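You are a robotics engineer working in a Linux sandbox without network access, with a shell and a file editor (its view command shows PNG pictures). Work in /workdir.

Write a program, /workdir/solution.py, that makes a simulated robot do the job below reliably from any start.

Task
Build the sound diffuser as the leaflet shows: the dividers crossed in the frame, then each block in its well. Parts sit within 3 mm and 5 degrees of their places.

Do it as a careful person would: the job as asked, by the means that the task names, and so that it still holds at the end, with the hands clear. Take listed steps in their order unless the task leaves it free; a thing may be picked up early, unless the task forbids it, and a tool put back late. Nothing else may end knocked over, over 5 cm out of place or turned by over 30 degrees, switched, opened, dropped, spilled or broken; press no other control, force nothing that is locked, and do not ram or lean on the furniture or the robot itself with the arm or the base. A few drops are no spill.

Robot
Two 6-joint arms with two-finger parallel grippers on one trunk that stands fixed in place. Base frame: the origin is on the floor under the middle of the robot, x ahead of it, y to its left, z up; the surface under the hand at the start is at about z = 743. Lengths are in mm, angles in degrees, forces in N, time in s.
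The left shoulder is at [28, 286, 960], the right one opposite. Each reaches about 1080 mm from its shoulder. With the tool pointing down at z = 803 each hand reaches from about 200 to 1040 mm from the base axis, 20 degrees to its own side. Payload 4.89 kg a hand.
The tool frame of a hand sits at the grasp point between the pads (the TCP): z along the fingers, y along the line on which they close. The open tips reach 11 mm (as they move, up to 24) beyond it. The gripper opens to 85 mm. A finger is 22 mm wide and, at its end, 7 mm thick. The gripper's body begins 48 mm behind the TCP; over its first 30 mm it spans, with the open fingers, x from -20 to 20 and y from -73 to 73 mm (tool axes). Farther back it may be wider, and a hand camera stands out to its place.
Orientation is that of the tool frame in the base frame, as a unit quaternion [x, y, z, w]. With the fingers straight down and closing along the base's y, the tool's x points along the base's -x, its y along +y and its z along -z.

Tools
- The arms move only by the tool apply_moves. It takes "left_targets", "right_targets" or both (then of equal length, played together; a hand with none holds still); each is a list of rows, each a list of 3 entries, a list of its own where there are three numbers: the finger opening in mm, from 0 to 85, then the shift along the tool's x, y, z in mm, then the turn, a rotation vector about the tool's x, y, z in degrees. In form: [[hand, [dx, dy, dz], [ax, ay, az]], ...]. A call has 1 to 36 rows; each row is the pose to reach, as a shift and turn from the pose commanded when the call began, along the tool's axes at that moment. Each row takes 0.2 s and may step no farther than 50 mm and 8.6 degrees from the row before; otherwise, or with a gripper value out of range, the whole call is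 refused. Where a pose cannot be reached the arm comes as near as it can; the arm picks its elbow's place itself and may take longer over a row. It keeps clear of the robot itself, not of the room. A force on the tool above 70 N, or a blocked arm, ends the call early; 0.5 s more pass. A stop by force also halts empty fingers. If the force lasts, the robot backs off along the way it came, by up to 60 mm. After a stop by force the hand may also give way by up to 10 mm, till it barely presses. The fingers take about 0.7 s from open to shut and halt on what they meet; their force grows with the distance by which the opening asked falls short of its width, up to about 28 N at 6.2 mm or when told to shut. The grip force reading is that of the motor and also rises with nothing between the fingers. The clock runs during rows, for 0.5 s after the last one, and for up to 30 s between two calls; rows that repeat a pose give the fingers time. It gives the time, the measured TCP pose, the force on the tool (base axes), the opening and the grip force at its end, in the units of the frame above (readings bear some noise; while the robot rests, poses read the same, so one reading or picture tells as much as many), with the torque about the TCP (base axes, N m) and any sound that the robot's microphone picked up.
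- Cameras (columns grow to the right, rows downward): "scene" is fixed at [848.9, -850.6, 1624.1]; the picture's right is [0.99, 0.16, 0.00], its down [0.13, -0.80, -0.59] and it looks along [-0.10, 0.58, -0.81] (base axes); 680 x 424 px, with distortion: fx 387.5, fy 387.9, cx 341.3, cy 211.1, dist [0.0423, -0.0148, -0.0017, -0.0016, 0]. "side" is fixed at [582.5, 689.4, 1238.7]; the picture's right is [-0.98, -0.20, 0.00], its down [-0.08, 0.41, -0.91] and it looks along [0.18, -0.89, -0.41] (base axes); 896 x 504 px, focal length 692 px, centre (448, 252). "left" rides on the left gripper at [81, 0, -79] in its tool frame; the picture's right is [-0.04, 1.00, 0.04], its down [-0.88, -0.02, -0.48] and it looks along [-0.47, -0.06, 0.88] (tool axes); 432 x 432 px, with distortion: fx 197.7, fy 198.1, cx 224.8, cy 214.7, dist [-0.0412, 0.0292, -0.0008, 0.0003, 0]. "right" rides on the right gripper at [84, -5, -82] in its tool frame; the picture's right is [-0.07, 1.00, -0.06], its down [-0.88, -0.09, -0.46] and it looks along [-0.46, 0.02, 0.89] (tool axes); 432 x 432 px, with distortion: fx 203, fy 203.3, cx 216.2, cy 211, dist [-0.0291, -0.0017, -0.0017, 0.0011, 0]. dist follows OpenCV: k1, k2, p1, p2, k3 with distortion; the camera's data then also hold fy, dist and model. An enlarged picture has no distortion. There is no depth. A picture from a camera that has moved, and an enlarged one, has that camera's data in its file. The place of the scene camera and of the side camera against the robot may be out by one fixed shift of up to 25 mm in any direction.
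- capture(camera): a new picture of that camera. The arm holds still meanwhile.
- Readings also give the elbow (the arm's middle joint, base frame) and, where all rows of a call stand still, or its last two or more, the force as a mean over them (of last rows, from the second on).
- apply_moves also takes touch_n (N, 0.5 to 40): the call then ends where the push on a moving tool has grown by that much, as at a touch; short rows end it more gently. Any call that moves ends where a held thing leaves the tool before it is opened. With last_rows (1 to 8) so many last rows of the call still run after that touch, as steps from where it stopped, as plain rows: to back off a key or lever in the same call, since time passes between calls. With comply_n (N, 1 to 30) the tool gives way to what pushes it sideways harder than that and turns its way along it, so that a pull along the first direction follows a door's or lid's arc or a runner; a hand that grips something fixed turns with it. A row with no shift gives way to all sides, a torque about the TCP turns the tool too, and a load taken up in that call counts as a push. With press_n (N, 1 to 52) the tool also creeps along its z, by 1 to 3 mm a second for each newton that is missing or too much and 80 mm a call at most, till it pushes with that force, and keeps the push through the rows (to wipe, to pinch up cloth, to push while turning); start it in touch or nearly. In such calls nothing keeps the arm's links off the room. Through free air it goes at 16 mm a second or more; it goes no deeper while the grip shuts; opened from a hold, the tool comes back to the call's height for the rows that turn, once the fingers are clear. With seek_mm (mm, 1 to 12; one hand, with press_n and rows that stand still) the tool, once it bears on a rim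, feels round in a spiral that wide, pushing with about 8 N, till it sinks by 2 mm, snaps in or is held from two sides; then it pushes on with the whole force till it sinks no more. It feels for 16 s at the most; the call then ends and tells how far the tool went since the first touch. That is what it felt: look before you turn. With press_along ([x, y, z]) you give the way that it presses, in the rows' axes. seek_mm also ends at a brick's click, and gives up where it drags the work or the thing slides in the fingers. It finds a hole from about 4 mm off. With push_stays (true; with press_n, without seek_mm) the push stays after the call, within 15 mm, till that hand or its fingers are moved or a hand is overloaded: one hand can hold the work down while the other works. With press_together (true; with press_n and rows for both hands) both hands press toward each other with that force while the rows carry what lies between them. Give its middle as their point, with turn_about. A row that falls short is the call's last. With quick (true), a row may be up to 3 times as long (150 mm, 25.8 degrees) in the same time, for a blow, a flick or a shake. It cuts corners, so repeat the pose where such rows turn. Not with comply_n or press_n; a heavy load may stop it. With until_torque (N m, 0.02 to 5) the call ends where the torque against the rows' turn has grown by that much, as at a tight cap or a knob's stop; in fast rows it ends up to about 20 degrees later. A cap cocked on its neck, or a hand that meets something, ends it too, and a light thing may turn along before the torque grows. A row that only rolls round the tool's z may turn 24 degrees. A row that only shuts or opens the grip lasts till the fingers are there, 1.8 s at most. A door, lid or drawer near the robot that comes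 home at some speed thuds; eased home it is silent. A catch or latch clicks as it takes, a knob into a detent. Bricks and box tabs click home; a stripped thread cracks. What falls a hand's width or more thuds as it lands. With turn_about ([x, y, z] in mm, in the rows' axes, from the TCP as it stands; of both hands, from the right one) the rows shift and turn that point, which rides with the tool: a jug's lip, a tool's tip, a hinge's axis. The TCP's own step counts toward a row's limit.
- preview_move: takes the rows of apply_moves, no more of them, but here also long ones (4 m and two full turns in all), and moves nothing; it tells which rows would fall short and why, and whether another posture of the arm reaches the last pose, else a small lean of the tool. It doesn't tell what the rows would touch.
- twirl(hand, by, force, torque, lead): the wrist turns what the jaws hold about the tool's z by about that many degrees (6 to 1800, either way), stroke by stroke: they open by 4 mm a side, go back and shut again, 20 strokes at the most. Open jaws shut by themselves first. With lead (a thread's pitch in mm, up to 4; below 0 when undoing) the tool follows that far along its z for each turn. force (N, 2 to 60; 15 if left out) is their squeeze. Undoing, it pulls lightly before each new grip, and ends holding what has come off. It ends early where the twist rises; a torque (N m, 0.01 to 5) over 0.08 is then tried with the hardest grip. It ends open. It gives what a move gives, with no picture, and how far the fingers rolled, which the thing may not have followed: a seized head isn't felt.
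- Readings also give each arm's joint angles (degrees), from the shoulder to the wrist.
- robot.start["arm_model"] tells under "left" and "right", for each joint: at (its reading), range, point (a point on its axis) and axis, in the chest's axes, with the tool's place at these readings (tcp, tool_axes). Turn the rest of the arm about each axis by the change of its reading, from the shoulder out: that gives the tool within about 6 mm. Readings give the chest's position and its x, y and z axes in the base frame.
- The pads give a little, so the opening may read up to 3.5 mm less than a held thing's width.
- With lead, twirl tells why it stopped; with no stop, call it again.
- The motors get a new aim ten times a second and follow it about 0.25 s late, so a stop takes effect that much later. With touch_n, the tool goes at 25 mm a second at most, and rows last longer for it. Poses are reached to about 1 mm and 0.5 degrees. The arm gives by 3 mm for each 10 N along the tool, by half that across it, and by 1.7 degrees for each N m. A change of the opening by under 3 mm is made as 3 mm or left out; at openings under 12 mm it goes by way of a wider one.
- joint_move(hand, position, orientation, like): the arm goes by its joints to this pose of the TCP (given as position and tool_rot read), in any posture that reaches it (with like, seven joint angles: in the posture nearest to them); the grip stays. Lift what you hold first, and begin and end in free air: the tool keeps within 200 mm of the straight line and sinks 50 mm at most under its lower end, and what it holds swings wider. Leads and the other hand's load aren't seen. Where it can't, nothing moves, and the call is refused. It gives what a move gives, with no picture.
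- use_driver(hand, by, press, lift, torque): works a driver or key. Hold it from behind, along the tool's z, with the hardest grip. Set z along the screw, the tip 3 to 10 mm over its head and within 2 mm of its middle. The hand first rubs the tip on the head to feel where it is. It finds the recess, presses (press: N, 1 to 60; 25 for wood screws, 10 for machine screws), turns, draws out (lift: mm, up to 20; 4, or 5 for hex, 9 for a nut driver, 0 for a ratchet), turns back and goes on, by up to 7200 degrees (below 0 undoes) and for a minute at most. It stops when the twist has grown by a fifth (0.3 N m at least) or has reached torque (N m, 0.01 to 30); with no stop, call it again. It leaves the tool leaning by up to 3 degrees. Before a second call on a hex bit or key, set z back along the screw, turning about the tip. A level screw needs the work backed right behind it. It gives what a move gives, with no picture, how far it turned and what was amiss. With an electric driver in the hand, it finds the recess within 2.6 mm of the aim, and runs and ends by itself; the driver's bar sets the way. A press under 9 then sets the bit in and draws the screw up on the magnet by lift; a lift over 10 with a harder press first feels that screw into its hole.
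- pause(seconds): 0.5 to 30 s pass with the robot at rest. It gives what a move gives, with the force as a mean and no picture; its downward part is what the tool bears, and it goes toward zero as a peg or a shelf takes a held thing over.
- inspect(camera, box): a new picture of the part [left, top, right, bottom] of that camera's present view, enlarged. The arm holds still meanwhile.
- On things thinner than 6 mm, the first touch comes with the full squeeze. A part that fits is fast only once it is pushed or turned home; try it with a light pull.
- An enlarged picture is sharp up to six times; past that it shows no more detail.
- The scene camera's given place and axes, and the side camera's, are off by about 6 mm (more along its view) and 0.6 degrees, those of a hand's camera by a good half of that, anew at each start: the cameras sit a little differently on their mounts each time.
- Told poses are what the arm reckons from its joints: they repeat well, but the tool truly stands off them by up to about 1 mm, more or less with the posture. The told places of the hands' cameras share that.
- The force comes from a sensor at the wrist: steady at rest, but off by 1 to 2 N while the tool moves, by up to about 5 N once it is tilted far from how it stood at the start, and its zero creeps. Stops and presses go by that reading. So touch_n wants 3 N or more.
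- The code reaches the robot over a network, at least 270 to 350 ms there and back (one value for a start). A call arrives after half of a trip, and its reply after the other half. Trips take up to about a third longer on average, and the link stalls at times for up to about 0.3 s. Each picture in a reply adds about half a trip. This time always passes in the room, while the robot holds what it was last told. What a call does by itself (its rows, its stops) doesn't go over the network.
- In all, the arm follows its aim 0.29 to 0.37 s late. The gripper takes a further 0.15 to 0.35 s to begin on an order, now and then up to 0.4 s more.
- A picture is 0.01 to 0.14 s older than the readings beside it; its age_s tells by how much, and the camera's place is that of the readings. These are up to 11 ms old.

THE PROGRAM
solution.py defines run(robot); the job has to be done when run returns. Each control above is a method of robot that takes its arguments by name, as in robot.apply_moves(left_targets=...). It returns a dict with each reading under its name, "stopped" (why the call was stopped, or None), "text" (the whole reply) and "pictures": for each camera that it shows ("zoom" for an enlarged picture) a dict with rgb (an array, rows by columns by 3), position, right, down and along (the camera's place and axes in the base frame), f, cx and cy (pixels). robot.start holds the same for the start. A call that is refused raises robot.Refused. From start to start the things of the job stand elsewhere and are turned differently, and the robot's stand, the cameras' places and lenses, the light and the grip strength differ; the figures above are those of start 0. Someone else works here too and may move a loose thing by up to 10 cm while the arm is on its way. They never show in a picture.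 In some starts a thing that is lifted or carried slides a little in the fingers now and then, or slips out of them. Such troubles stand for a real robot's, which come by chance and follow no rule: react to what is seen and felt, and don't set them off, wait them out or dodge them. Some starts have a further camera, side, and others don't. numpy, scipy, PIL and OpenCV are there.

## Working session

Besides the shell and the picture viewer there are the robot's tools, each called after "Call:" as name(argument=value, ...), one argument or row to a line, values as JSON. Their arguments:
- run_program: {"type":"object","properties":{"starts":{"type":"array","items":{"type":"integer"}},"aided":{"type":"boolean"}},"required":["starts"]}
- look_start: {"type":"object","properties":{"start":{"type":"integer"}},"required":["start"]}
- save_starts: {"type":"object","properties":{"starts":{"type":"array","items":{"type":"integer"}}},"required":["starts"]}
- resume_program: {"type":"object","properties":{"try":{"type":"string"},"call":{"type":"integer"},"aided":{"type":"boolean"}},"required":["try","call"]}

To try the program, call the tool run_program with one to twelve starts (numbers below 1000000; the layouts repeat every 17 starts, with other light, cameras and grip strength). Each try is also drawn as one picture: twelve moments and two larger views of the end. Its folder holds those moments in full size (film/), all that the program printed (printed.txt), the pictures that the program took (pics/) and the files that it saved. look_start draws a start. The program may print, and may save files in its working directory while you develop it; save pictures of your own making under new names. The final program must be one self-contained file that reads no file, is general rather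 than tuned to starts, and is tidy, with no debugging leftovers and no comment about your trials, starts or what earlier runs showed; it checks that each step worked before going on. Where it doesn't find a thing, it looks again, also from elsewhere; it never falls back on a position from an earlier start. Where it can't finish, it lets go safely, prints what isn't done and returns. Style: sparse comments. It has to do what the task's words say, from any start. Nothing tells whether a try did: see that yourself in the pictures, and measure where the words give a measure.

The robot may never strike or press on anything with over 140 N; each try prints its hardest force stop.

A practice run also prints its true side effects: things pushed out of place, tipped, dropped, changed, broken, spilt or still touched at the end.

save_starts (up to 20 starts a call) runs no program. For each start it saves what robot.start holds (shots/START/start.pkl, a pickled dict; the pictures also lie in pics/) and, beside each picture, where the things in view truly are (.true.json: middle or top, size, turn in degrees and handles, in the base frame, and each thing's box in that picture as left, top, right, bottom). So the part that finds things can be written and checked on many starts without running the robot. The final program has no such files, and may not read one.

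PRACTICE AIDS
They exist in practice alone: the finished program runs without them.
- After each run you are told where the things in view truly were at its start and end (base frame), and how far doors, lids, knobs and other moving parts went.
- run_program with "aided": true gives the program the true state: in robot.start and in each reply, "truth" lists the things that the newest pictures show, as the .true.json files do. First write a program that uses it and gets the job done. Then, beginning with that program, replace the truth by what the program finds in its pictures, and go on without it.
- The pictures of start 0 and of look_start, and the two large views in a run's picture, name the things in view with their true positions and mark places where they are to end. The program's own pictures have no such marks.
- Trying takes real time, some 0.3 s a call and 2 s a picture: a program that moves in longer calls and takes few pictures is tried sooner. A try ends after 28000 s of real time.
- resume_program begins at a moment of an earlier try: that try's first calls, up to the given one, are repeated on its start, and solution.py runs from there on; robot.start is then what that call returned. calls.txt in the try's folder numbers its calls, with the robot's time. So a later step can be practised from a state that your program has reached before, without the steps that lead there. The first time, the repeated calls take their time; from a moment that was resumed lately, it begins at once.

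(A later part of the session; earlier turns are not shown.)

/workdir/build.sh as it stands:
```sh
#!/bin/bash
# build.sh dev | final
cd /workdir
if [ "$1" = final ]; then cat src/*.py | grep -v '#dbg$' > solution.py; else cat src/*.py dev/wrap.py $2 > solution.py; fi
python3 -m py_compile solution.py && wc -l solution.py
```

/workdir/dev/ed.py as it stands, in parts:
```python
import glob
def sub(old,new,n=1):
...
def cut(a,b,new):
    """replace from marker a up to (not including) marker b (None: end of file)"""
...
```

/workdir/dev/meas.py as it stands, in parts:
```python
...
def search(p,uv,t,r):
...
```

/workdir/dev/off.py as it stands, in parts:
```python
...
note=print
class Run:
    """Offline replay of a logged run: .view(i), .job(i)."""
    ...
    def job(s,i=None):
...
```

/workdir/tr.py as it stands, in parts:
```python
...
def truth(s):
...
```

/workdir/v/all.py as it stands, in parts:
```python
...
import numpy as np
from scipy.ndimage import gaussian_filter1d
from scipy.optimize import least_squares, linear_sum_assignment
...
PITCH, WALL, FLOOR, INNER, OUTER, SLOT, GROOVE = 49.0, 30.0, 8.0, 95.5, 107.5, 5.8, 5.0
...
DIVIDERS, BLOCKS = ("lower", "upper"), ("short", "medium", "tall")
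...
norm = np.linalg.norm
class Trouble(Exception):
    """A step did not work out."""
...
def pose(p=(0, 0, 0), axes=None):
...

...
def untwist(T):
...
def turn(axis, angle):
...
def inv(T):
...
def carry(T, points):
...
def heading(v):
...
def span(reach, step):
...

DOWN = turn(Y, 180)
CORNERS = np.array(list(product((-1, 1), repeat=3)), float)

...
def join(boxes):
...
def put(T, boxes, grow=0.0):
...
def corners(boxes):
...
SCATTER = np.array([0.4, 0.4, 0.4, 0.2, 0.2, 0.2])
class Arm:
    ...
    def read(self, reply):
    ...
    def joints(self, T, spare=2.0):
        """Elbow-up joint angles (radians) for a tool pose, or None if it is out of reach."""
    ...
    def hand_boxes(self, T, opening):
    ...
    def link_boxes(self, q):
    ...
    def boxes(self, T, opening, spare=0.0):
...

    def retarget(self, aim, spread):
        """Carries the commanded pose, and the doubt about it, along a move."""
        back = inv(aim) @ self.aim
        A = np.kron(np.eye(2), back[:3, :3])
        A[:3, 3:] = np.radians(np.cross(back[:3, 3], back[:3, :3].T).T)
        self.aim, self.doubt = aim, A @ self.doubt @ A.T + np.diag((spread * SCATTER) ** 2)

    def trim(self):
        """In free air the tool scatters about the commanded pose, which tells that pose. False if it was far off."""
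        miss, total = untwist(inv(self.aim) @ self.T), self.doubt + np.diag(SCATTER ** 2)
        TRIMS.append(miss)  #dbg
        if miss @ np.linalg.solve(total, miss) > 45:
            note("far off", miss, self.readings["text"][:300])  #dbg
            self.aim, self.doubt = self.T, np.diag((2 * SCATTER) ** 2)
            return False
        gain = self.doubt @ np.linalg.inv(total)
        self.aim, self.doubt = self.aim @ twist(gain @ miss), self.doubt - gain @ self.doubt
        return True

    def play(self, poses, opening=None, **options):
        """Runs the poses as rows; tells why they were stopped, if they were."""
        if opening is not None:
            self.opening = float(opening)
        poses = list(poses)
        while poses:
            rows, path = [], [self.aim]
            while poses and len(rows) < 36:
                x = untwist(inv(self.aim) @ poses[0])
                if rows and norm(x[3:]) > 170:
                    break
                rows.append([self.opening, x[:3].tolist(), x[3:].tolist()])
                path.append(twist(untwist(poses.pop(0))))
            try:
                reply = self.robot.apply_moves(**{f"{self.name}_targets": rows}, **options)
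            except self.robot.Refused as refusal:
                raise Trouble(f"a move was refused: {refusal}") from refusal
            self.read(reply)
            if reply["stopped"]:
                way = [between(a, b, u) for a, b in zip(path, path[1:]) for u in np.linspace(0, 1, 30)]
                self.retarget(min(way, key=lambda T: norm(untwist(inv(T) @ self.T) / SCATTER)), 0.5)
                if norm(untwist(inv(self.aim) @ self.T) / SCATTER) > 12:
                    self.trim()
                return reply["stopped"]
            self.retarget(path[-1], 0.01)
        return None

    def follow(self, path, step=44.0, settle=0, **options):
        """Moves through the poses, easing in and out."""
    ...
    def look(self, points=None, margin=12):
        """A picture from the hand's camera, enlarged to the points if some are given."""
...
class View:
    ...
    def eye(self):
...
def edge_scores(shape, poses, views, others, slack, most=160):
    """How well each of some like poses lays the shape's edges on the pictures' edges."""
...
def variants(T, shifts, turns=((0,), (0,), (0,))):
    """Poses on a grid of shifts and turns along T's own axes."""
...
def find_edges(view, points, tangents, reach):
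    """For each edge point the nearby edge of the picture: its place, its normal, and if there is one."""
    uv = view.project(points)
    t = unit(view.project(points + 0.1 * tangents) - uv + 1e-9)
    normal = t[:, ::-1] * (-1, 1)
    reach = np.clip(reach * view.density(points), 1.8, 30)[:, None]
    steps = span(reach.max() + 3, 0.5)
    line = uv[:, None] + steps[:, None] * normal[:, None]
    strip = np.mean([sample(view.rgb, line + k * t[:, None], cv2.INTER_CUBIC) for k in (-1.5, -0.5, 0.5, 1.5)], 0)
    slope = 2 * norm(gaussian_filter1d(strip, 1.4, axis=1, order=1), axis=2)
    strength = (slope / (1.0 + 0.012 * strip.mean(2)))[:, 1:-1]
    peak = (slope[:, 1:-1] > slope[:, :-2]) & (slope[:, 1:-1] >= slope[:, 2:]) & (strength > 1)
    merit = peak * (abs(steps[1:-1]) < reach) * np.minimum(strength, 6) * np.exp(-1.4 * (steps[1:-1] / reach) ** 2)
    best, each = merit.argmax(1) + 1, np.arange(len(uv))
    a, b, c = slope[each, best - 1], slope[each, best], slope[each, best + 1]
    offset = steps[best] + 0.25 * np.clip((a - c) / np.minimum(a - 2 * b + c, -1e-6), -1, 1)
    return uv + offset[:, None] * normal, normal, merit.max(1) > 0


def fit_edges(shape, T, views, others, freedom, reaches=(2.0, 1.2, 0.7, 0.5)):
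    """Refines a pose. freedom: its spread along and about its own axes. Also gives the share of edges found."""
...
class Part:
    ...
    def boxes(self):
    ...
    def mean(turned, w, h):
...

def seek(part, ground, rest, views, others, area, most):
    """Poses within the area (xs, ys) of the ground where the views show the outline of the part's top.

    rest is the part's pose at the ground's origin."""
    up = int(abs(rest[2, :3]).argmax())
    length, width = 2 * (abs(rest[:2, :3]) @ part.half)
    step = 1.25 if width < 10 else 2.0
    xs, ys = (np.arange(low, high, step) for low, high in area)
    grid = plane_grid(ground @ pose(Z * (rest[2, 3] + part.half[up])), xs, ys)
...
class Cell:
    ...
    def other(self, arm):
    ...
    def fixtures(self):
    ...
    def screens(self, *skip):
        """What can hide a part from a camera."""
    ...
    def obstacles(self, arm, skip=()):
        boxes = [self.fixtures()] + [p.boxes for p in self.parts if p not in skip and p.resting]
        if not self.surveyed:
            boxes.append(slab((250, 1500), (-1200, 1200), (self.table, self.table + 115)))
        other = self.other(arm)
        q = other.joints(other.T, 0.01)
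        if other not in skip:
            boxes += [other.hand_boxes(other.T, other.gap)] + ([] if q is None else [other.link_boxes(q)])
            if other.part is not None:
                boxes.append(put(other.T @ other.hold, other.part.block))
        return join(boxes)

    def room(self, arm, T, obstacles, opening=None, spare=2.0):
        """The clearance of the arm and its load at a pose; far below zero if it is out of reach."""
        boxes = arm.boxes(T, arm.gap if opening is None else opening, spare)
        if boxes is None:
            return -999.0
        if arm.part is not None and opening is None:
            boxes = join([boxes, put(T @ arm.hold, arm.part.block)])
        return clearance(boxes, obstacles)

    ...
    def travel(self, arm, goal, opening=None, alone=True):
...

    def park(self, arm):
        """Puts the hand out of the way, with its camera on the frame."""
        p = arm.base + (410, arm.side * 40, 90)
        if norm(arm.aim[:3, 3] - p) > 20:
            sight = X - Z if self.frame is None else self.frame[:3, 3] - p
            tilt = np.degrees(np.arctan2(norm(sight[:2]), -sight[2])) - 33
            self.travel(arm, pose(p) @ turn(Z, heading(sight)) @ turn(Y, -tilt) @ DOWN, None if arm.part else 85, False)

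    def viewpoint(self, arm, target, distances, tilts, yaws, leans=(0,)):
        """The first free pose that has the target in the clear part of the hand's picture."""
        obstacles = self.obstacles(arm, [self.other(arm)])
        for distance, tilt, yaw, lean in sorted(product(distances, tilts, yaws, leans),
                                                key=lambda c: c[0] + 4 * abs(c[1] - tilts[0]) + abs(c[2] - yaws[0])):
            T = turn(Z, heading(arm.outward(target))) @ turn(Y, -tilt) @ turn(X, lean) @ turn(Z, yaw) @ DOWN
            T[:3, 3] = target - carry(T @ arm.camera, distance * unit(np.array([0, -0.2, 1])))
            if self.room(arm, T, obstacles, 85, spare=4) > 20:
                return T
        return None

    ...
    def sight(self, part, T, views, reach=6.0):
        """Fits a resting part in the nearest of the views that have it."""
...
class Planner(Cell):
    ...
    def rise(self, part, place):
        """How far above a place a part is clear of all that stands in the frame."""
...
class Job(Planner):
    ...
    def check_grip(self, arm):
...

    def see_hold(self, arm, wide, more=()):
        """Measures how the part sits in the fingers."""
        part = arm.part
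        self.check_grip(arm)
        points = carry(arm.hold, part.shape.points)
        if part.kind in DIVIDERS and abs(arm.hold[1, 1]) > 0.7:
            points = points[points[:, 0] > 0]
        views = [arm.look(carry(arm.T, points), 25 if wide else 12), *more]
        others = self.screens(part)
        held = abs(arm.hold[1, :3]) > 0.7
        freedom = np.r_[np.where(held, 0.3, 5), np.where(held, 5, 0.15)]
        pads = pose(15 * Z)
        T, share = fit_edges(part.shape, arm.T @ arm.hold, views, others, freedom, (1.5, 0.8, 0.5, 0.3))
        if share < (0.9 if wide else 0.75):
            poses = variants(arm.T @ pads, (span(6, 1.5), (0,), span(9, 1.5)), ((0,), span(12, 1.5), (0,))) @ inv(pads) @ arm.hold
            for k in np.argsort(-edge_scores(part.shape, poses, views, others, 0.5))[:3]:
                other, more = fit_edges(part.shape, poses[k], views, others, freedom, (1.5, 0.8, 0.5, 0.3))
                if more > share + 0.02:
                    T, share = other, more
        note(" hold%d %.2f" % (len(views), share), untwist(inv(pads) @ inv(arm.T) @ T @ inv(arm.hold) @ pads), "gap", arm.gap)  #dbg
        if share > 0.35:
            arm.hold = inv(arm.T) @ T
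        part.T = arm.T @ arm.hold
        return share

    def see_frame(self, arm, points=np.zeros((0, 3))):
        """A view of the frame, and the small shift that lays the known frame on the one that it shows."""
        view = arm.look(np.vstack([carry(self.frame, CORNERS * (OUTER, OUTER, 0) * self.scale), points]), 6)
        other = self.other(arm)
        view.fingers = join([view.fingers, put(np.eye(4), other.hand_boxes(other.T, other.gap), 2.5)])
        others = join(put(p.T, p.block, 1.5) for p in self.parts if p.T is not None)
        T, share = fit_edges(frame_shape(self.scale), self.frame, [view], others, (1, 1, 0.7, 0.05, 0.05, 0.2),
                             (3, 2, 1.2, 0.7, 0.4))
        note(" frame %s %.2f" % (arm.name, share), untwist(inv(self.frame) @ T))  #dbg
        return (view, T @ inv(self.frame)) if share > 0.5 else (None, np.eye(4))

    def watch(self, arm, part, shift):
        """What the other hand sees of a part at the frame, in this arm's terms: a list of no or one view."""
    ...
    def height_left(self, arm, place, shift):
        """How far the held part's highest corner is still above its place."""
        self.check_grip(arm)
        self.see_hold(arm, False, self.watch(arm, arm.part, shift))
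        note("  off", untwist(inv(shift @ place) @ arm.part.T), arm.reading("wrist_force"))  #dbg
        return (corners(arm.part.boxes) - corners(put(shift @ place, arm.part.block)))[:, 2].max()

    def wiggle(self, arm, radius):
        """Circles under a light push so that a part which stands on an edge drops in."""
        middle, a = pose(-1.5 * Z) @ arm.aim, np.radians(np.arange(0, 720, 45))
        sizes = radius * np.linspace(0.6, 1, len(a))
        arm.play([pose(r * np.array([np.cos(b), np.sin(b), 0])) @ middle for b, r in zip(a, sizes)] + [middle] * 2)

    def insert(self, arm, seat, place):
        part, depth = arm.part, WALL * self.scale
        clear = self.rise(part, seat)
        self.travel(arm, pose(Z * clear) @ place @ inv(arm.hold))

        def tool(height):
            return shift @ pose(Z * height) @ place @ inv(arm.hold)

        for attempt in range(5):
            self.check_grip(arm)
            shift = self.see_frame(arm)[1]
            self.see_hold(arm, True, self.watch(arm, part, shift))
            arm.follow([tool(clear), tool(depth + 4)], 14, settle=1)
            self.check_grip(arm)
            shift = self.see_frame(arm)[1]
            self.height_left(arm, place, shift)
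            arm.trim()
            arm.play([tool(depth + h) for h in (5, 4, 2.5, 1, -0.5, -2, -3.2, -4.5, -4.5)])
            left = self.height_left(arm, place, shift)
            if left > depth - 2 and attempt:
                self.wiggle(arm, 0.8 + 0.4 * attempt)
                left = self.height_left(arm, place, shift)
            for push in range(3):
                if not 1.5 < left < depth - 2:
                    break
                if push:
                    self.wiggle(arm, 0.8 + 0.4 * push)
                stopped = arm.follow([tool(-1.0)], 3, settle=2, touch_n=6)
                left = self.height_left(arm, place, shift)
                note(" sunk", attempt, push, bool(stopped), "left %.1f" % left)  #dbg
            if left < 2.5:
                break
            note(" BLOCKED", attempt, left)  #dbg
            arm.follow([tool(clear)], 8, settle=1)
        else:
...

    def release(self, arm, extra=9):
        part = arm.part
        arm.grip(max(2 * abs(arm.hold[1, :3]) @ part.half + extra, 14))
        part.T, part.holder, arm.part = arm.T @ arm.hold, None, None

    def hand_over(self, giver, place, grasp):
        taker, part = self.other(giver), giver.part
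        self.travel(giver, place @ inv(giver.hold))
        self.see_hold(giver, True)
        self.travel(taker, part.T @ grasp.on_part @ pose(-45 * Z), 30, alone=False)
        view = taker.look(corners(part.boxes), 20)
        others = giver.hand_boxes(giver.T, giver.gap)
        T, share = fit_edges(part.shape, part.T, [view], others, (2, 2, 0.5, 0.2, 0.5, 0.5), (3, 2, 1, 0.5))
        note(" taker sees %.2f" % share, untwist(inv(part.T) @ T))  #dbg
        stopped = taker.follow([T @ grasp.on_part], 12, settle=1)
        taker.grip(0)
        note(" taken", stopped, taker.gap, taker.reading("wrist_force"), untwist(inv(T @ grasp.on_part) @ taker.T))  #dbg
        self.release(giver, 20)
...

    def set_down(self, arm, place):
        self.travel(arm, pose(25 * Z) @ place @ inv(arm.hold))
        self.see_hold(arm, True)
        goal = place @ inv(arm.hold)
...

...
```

View /workdir/v/a.png

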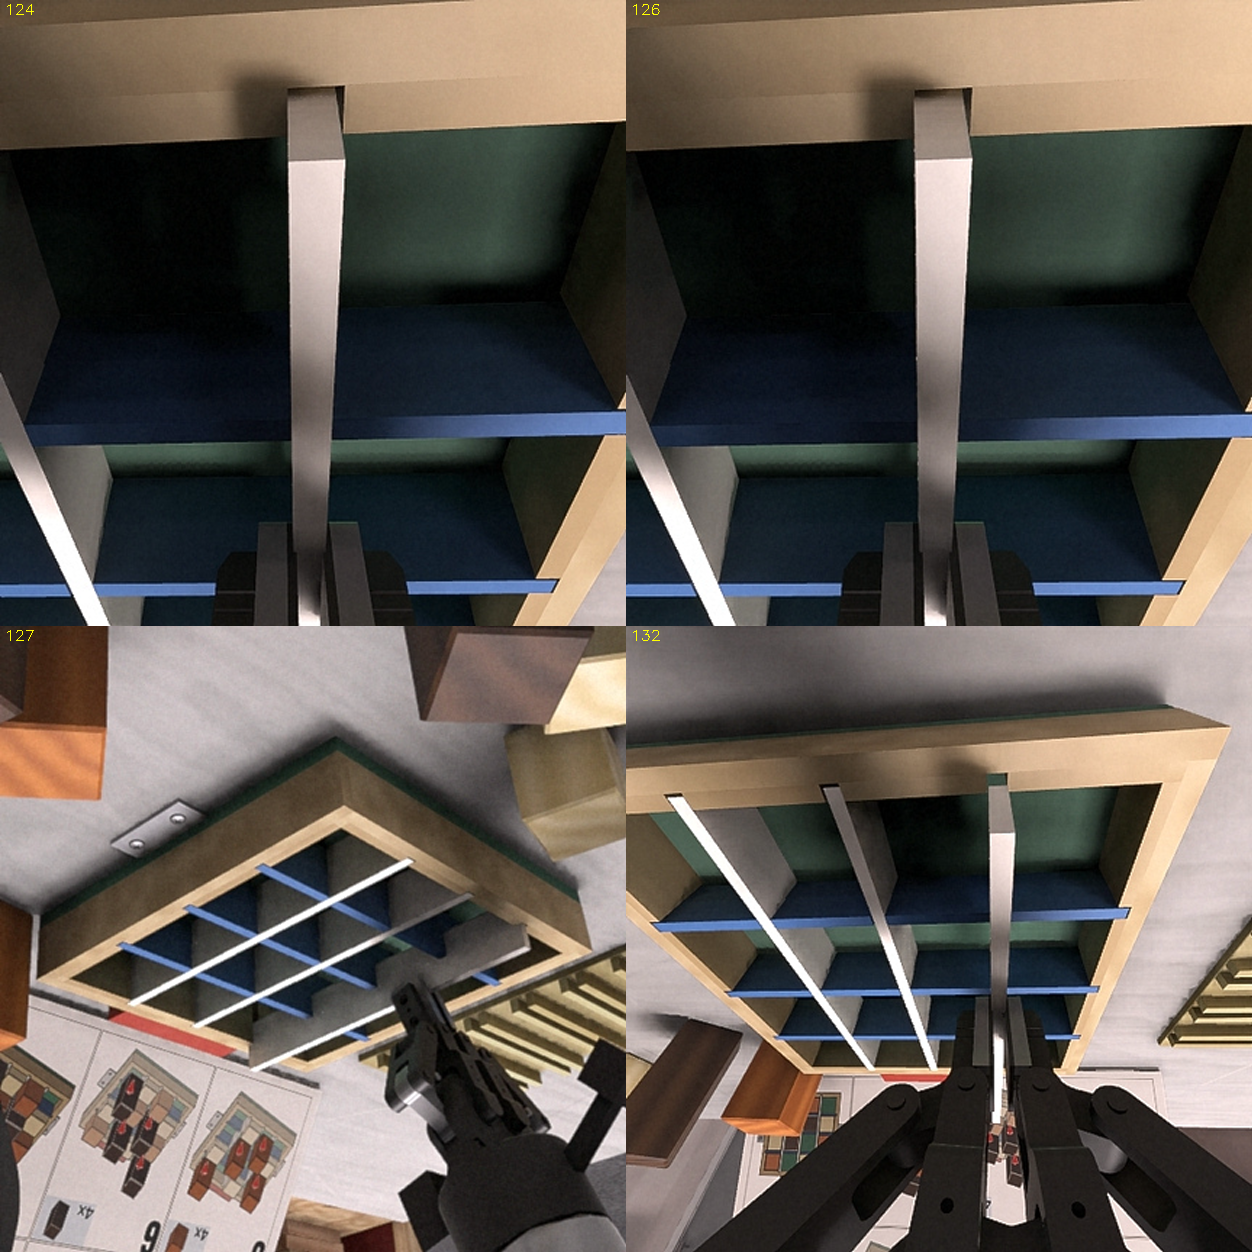

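```bash
cd /workdir && cat > dev/t4.py <<'E'
exec(open('/workdir/dev/off.py').read())
for s in (0,2,3):
    t=np.array(Run(f'010_start{s}').C['trims']);print(s,len(t),t.mean(0),t.std(0),abs(t).max(0))
for s in (1,5,16):
    c=Run(f'010_start{s}').job();a=c.arms[1];a.aim=a.T
    p=a.base+(410,a.side*40,90);sight=c.frame[:3,3]-p;tilt=np.degrees(np.arctan2(norm(sight[:2]),-sight[2]))-33
    G=pose(p)@turn(Z,heading(sight))@turn(Y,-tilt)@DOWN
    print(s,tilt,heading(sight),a.joints(G),a.tool,a.neck,a.offset)
cols={}
for d in glob.glob('runs/010*'):
    C=Run(d[5:]).C;s=int(d.split('start')[-1])
    for k,p,*v in C['cols']:
        t=min(truth(s),key=lambda t:norm(p[:2]-t['centre'][:2]))
        if norm(p[:2]-t['centre'][:2])<6: cols.setdefault(t['name'],[]).append(v)
for k,v in cols.items(): print(k,np.min(v,0),np.max(v,0))
E
python3 dev/t4.py; for s in 0 2; do grep -E "  off" runs/010_start$s/notes.txt | tr -d '[]' | awk '$7>25{printf "(%.1f %.1f %.0f|%.1f) ", $5,$6,$7,$10} END{print ""}'; done
```

```text
0 88 [ 0.09  0.08 -0.03  0.   -0.   -0.03] [0.4  0.44 0.52 0.15 0.13 0.16] [0.86 1.36 2.32 0.35 0.28 0.51]
2 83 [ 0.01  0.25 -0.06 -0.02  0.   -0.03] [0.46 0.5  0.36 0.13 0.16 0.14] [1.64 1.96 1.21 0.28 0.46 0.37]
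3 46 [-0.06 -0.07 -0.23  0.04  0.01  0.01] [0.34 0.4  0.49 0.12 0.13 0.14] [0.95 0.87 1.67 0.25 0.35 0.39]
1 32.89446438339651 54.98890885852409 [-0.79 -0.33  2.15  0.12  0.56  1.78] 242.03682000000003 100.01732000000001 134.0568
5 37.32692726805031 65.16364285513781 [-0.81 -0.26  2.09  0.28  0.6   2.04] 242.07339000000002 99.92301000000005 133.99569
16 30.92616271309612 51.00787903692014 [-0.77 -0.35  2.17  0.06  0.54  1.68] 242.06736 100.07502 133.96717999999998
upper divider [ 0.02  0.   -0.36] [0.06 0.07 0.14]
lower divider [-0.28 -0.31 -1.07] [-0.18 -0.21 -0.65]
short block [ 0.03  0.12 -0.16] [0.09 0.22 0.3 ]
medium block [ 0.36  0.36 -0.93] [ 0.47  0.55 -0.2 ]
tall block [ 0.17  0.1  -1.2 ] [ 0.23  0.14 -1.01]
(-0.1 0.1 36|0.0) (0.2 0.3 28|-0.0) (0.2 0.1 36|-0.1) (0.2 -0.0 28|-0.1) (0.3 0.1 35|0.1) (-0.4 -0.2 28|0.1) (0.3 -0.0 36|0.1) (0.1 0.1 28|0.2) (0.8 0.3 36|0.1) (0.5 0.5 28|0.0) (0.3 -0.2 25|0.1) (-0.1 0.3 36|0.3) (0.4 0.2 26|0.1) (0.0 1.2 37|-0.3) (-0.1 0.7 28|-0.1) (-0.1 1.0 38|-0.6) (-0.2 0.5 28|-0.1) (0.3 0.5 38|0.0) (0.3 1.0 29|-0.0) (0.1 1.2 37|0.2) (-0.6 0.8 28|0.2) (0.7 0.4 37|-0.1) (0.6 0.9 28|-0.1) (0.0 0.1 36|0.1) (1.0 0.4 28|0.1) (-0.3 0.1 36|0.3) (-0.0 0.1 28|0.3) (-0.4 0.7 36|0.2) (-0.2 0.4 27|0.2) (-0.6 0.0 35|0.2) (-0.4 -0.1 28|0.2) (-0.1 -0.2 36|-0.1) (0.8 -0.1 27|-0.1) (-0.3 0.2 36|-0.2) (-0.2 0.3 27|-0.2) (0.5 0.5 36|0.2) (0.6 0.3 27|0.2) (0.3 0.2 35|-0.2) (0.2 -0.1 27|-0.2) (0.3 0.2 36|0.3) (0.7 -0.1 27|-0.2) (0.3 0.5 36|0.1) (0.3 0.2 27|0.0) 
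(0.2 -0.9 35|0.4) (0.8 -0.4 27|-0.1) (0.3 0.1 35|0.2) (0.5 0.3 27|0.2) (0.2 -0.2 36|0.1) (0.3 -0.2 27|0.1) (1.0 0.5 32|0.0) (0.1 -0.1 27|0.0) (-0.2 0.1 36|0.3) (0.2 0.2 27|0.1) (-0.0 -0.2 35|0.3) (-0.2 0.0 27|0.3) (1.0 0.9 35|0.1) (1.0 0.7 27|0.1) (0.6 0.8 35|0.2) (0.4 0.4 27|0.2) (-0.7 0.5 36|0.2) (-0.4 0.5 27|0.3) (0.7 1.1 35|0.1) (0.6 1.1 27|0.1) (-0.8 0.7 36|-0.1) (-0.6 0.5 27|-0.1) (1.0 0.8 36|-0.0) (0.2 0.5 27|-0.0) (-0.1 -0.2 35|0.2) (0.2 -0.7 27|0.2) (-0.4 0.9 36|0.0) (-0.3 0.7 27|-0.0) (-0.5 -0.1 35|-0.0) (-0.5 0.1 27|0.0) (0.0 0.6 36|0.1) (-0.3 0.6 27|0.1) (-0.3 0.4 35|0.2) (-0.1 0.7 27|0.2) (0.4 0.2 36|-0.1) (0.7 0.7 26|-0.1) 
```

```bash
cd /workdir && python3 - <<'E'
exec(open('dev/ed.py').read())
cut("    def retarget(","    def trim(",'''    def retarget(self, aim, stopped):
        """Carries the commanded pose, and the doubt about it, along a move."""
        back = inv(aim) @ self.aim
        A = np.kron(np.eye(2), back[:3, :3])
        A[:3, 3:] = np.radians(np.cross(back[:3, 3], back[:3, :3].T).T)
        drift = norm(untwist(back) / SCATTER) / 500 * np.repeat([1, 0.2], 3) + 0.3 * stopped
        self.aim, self.doubt = aim, A @ self.doubt @ A.T + np.diag((drift * SCATTER) ** 2)

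''')
sub("/ SCATTER)), 0.5)","/ SCATTER)), True)")
sub("self.retarget(path[-1], 0.01)","self.retarget(path[-1], False)")
cut("        other = self.other(arm)\n        q = other.joints","    def room(",'''        other = self.other(arm)
        T = self.post(other) if other in skip else other.T
        q = other.joints(T, 0.01)
        boxes += [other.hand_boxes(T, other.gap)] + ([] if q is None else [other.link_boxes(q)])
        if other.part is not None and other not in skip:
            boxes.append(put(T @ other.hold, other.part.block))
        return join(boxes)

''')
cut("    def park(","    def viewpoint(",'''    def post(self, arm):
        """Where an idle hand waits: out of the way, with its camera on the frame."""
        for inward in range(0, 201, 40):
            p = arm.base + (390, -arm.side * inward, 100)
            sight = X - Z if self.frame is None else self.frame[:3, 3] - p
            tilt = np.degrees(np.arctan2(norm(sight[:2]), -sight[2])) - 33
            T = pose(p) @ turn(Z, heading(sight)) @ turn(Y, -tilt) @ DOWN
            if self.room(arm, T, self.fixtures(), 85) > 35:
                break
        return T

    def park(self, arm):
        if norm(arm.aim[:3, 3] - self.post(arm)[:3, 3]) > 20:
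            self.travel(arm, self.post(arm), None if arm.part else 85, False)

''')
# halo suppression
sub('''    merit = peak * (abs(steps[1:-1]) < reach)''','''    peak &= slope[:, 1:-1] > 0.3 * maximum_filter1d(slope, 13, axis=1)[:, 1:-1]
    merit = peak * (abs(steps[1:-1]) < reach)''')
sub("import gaussian_filter1d","import gaussian_filter1d, maximum_filter1d")
cut("    def see_hold(","    def see_frame(",'''    def see_hold(self, arm, more=()):
        """Measures how the part sits in the fingers, in this hand's picture and in any more views."""
        part = arm.part
        self.check_grip(arm)
        points = carry(arm.hold, part.shape.points)
        if part.kind in DIVIDERS and abs(arm.hold[1, 1]) > 0.7:
            points = points[points[:, 0] > 0]
        views = [arm.look(carry(arm.T, points), 20), *more]
        T, share = fit_held(part, arm.T, arm.hold, views, self.screens(part))
        note(" hold%d %.2f" % (len(views), share), untwist(inv(arm.T @ PADS) @ T @ inv(arm.hold) @ PADS), "gap", arm.gap)  #dbg
        if share > 0.35:
            arm.hold = inv(arm.T) @ T
        part.T = arm.T @ arm.hold

''')
sub('''def seek(''','''def fit_held(part, tool, hold, views, others):
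    """Fits a part that may have slid between the pads. Gives its pose and the share of its edges found."""
    held = abs(hold[1, :3]) > 0.7
    freedom = np.r_[np.where(held, 0.3, 0.3 if len(views) == 1 else 3), np.where(held, 3, 0.15)]

    def fit(T):
        return fit_edges(part.shape, T, views, others, freedom, (1.5, 0.8, 0.5, 0.3))

    best, share = fit(tool @ hold)
    for x, z, pitch, enough in ((1.5, 4.5, 1.5, 0.9 if len(views) == 1 else 1), (9, 12, 15, 0.75)):
        if share < enough:
            pads = tool @ PADS
            poses = variants(pads, (span(x, 1.5), (0,), span(z, 1.5)), ((0,), span(pitch, 1.5), (0,))) @ inv(pads) @ best
            for k in np.argsort(-edge_scores(part.shape, poses, views, others, 0.5))[:4]:
                T, more = fit(poses[k])
                if more > share + 0.02:
                    best, share = T, more
    return best, share


def seek(''')
sub('''DOWN = turn(Y, 180)
''','''DOWN, PADS = turn(Y, 180), pose(15 * Z)
''')
sub("self.see_hold(arm, False, self.watch","self.see_hold(arm, self.watch")
cut("    def wiggle(","    def release(",'''    def wiggle(self, arm, radius):
        """Circles under a light push so that a part which stands on an edge drops in."""
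        middle, a = pose(-1.0 * Z) @ arm.aim, np.radians(np.arange(0, 720, 45))
        sizes = radius * np.linspace(0.5, 1, len(a))
        arm.play([pose(r * np.array([np.cos(b), np.sin(b), 0])) @ middle for b, r in zip(a, sizes)] + [middle] * 2)

    def insert(self, arm, seat, place):
        part, depth = arm.part, WALL * self.scale
        clear = self.rise(part, seat)
        self.travel(arm, pose(Z * clear) @ place @ inv(arm.hold))

        def tool(height, aside=np.zeros(3)):
            return shift @ pose(Z * height) @ place @ pose(aside) @ inv(arm.hold)

        for heights in ((clear, depth + 7), (depth + 3.5,)):
            self.check_grip(arm)
            shift = self.see_frame(arm)[1]
            self.height_left(arm, place, shift)
            arm.follow([tool(h) for h in heights], 14, settle=2)
            arm.trim()
        aside, nudges = np.zeros(3), 0
        for peck in range(1, 22):
            arm.follow([pose(Z * (arm.aim - tool(0))[2, 3]) @ tool(0, aside), tool(-1, aside)], 2.5, settle=2, touch_n=5)
            left = self.height_left(arm, place, shift)
            if left > 1.8 and peck % 3 == 0:
                self.wiggle(arm, 2.0)
                arm.follow([tool(-1, aside)], 2.5, settle=2, touch_n=8)
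                left = self.height_left(arm, place, shift)
            if left > 1.8:
                note(" BLOCKED", peck, left)  #dbg
                aside = min(0.4 + 0.08 * peck, 1.3) * turn(Z, 90 + 137.5 * peck)[:3, 0]
            else:
                along = (inv(shift @ place) @ part.T)[0, 3]
                if part.kind != "lower" or abs(along) < 0.22 + 0.03 * nudges:
                    break
                aside, nudges = aside - X * along / (1.5 + 0.5 * nudges), nudges + 1
            arm.play([pose(3 * Z) @ arm.aim, *[tool(left + 3, aside)] * 2])
        else:
            arm.follow([tool(clear)], 8)
            raise Trouble(f"a {part.kind} part does not go into its place")
        self.release(arm)
        part.T, part.seat = place, seat
        arm.shift(Z * 40)
        view = arm.look(corners(part.boxes), 20)
        T, share = fit_edges(part.shape, shift @ place, [view] + self.watch(arm, part, shift), self.screens(part), (2, 2, 2, 1, 1, 1))
        note(" placed %.2f" % share, untwist(inv(shift @ place) @ T))  #dbg

''')
sub("self.see_hold(giver, True)","self.see_hold(giver)")
sub("self.see_hold(arm, True)","self.see_hold(arm)",2)
E
cat > dev/t5.py <<'E'
exec(open('/workdir/dev/off.py').read())
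import re
for name in sys.argv[1:]:
  r=Run(name);n=0
  for line in open(r.d+'/notes.txt'):
    m=re.search(r'p(\d+) +off \[(.*?)\]',line)
    if not m: continue
    i=int(m[1]);off=np.array(m[2].split(),float)
    if off[2]>5: continue
    c=r.job(i);a=c.arms[r.L[i]['cam']=='right'];p=a.part;o=c.other(a)
    if p.kind!='upper' and i%3: continue
    p.T=a.T@a.hold
    k=max(j for j in range(i-1) if r.L[j]['cam']==a.name and r.L[j+1]['cam']==o.name and r.L[j-1]['cam']==a.name)
    c0=r.job(k);a0=c0.arms[a.name=='right'];a0.look=lambda *x:r.view(k);note=lambda *a:None
    shift=c0.see_frame(a0)[1]
    o.look=lambda *x:r.view(i-1);w=c.watch(a,p,shift);t0=time.time()
    T,sh=fit_held(p,a.T,a.hold,[r.view(i)]+w,c.screens(p))
    print(name,i,p.kind,'old %.1f new %.1f share %.2f  %.2fs'%(off[2],(inv(shift@c.frame)@T)[2,3]-p.half[2]+30*c.scale,sh,time.time()-t0))
    n+=1
    if n>7:break
E
python3 dev/t5.py 010_start3 010_start0 010_start2; ./build.sh dev
```

```text
010_start3 60 lower old 0.1 new -0.0 share 0.93  0.10s
010_start3 74 upper old 2.5 new 0.2 share 0.98  0.09s
010_start3 76 upper old 2.5 new 0.2 share 0.98  0.09s
010_start3 78 upper old 2.4 new 0.1 share 0.99  0.09s
010_start3 88 upper old 2.5 new 0.2 share 0.98  0.10s
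010_start3 90 upper old 2.5 new 0.1 share 0.99  0.10s
010_start3 92 upper old 2.5 new 0.1 share 0.98  0.10s
010_start3 102 upper old 2.4 new 0.1 share 0.99  0.10s
010_start0 63 lower old 0.0 new -0.0 share 0.77  0.10s
010_start0 77 upper old 2.5 new 0.1 share 0.99  0.10s
010_start0 79 upper old 2.5 new 0.1 share 0.99  0.09s
010_start0 81 upper old 2.5 new 0.0 share 0.98  0.09s
010_start0 93 upper old 0.0 new 0.0 share 0.98  0.10s
010_start0 107 upper old 0.0 new 0.0 share 0.97  0.10s
010_start0 154 upper old 0.6 new 0.6 share 0.96  0.10s
010_start0 168 short old 0.4 new 0.4 share 0.99  0.08s
010_start2 63 lower old 0.4 new 0.4 share 0.85  0.10s
010_start2 77 upper old -0.3 new -0.2 share 0.89  0.10s
010_start2 91 upper old -1.0 new -0.8 share 0.93  0.09s
010_start2 107 upper old -0.5 new -0.5 share 0.89  0.09s
010_start2 135 short old 0.3 new 0.3 share 0.89  0.08s
010_start2 177 medium old 0.4 new 0.4 share 0.88  0.08s
010_start2 219 medium old -0.1 new -0.1 share 0.94  0.08s
010_start2 261 tall old 0.5 new -0.7 share 0.81  0.08s
1598 solution.py
```

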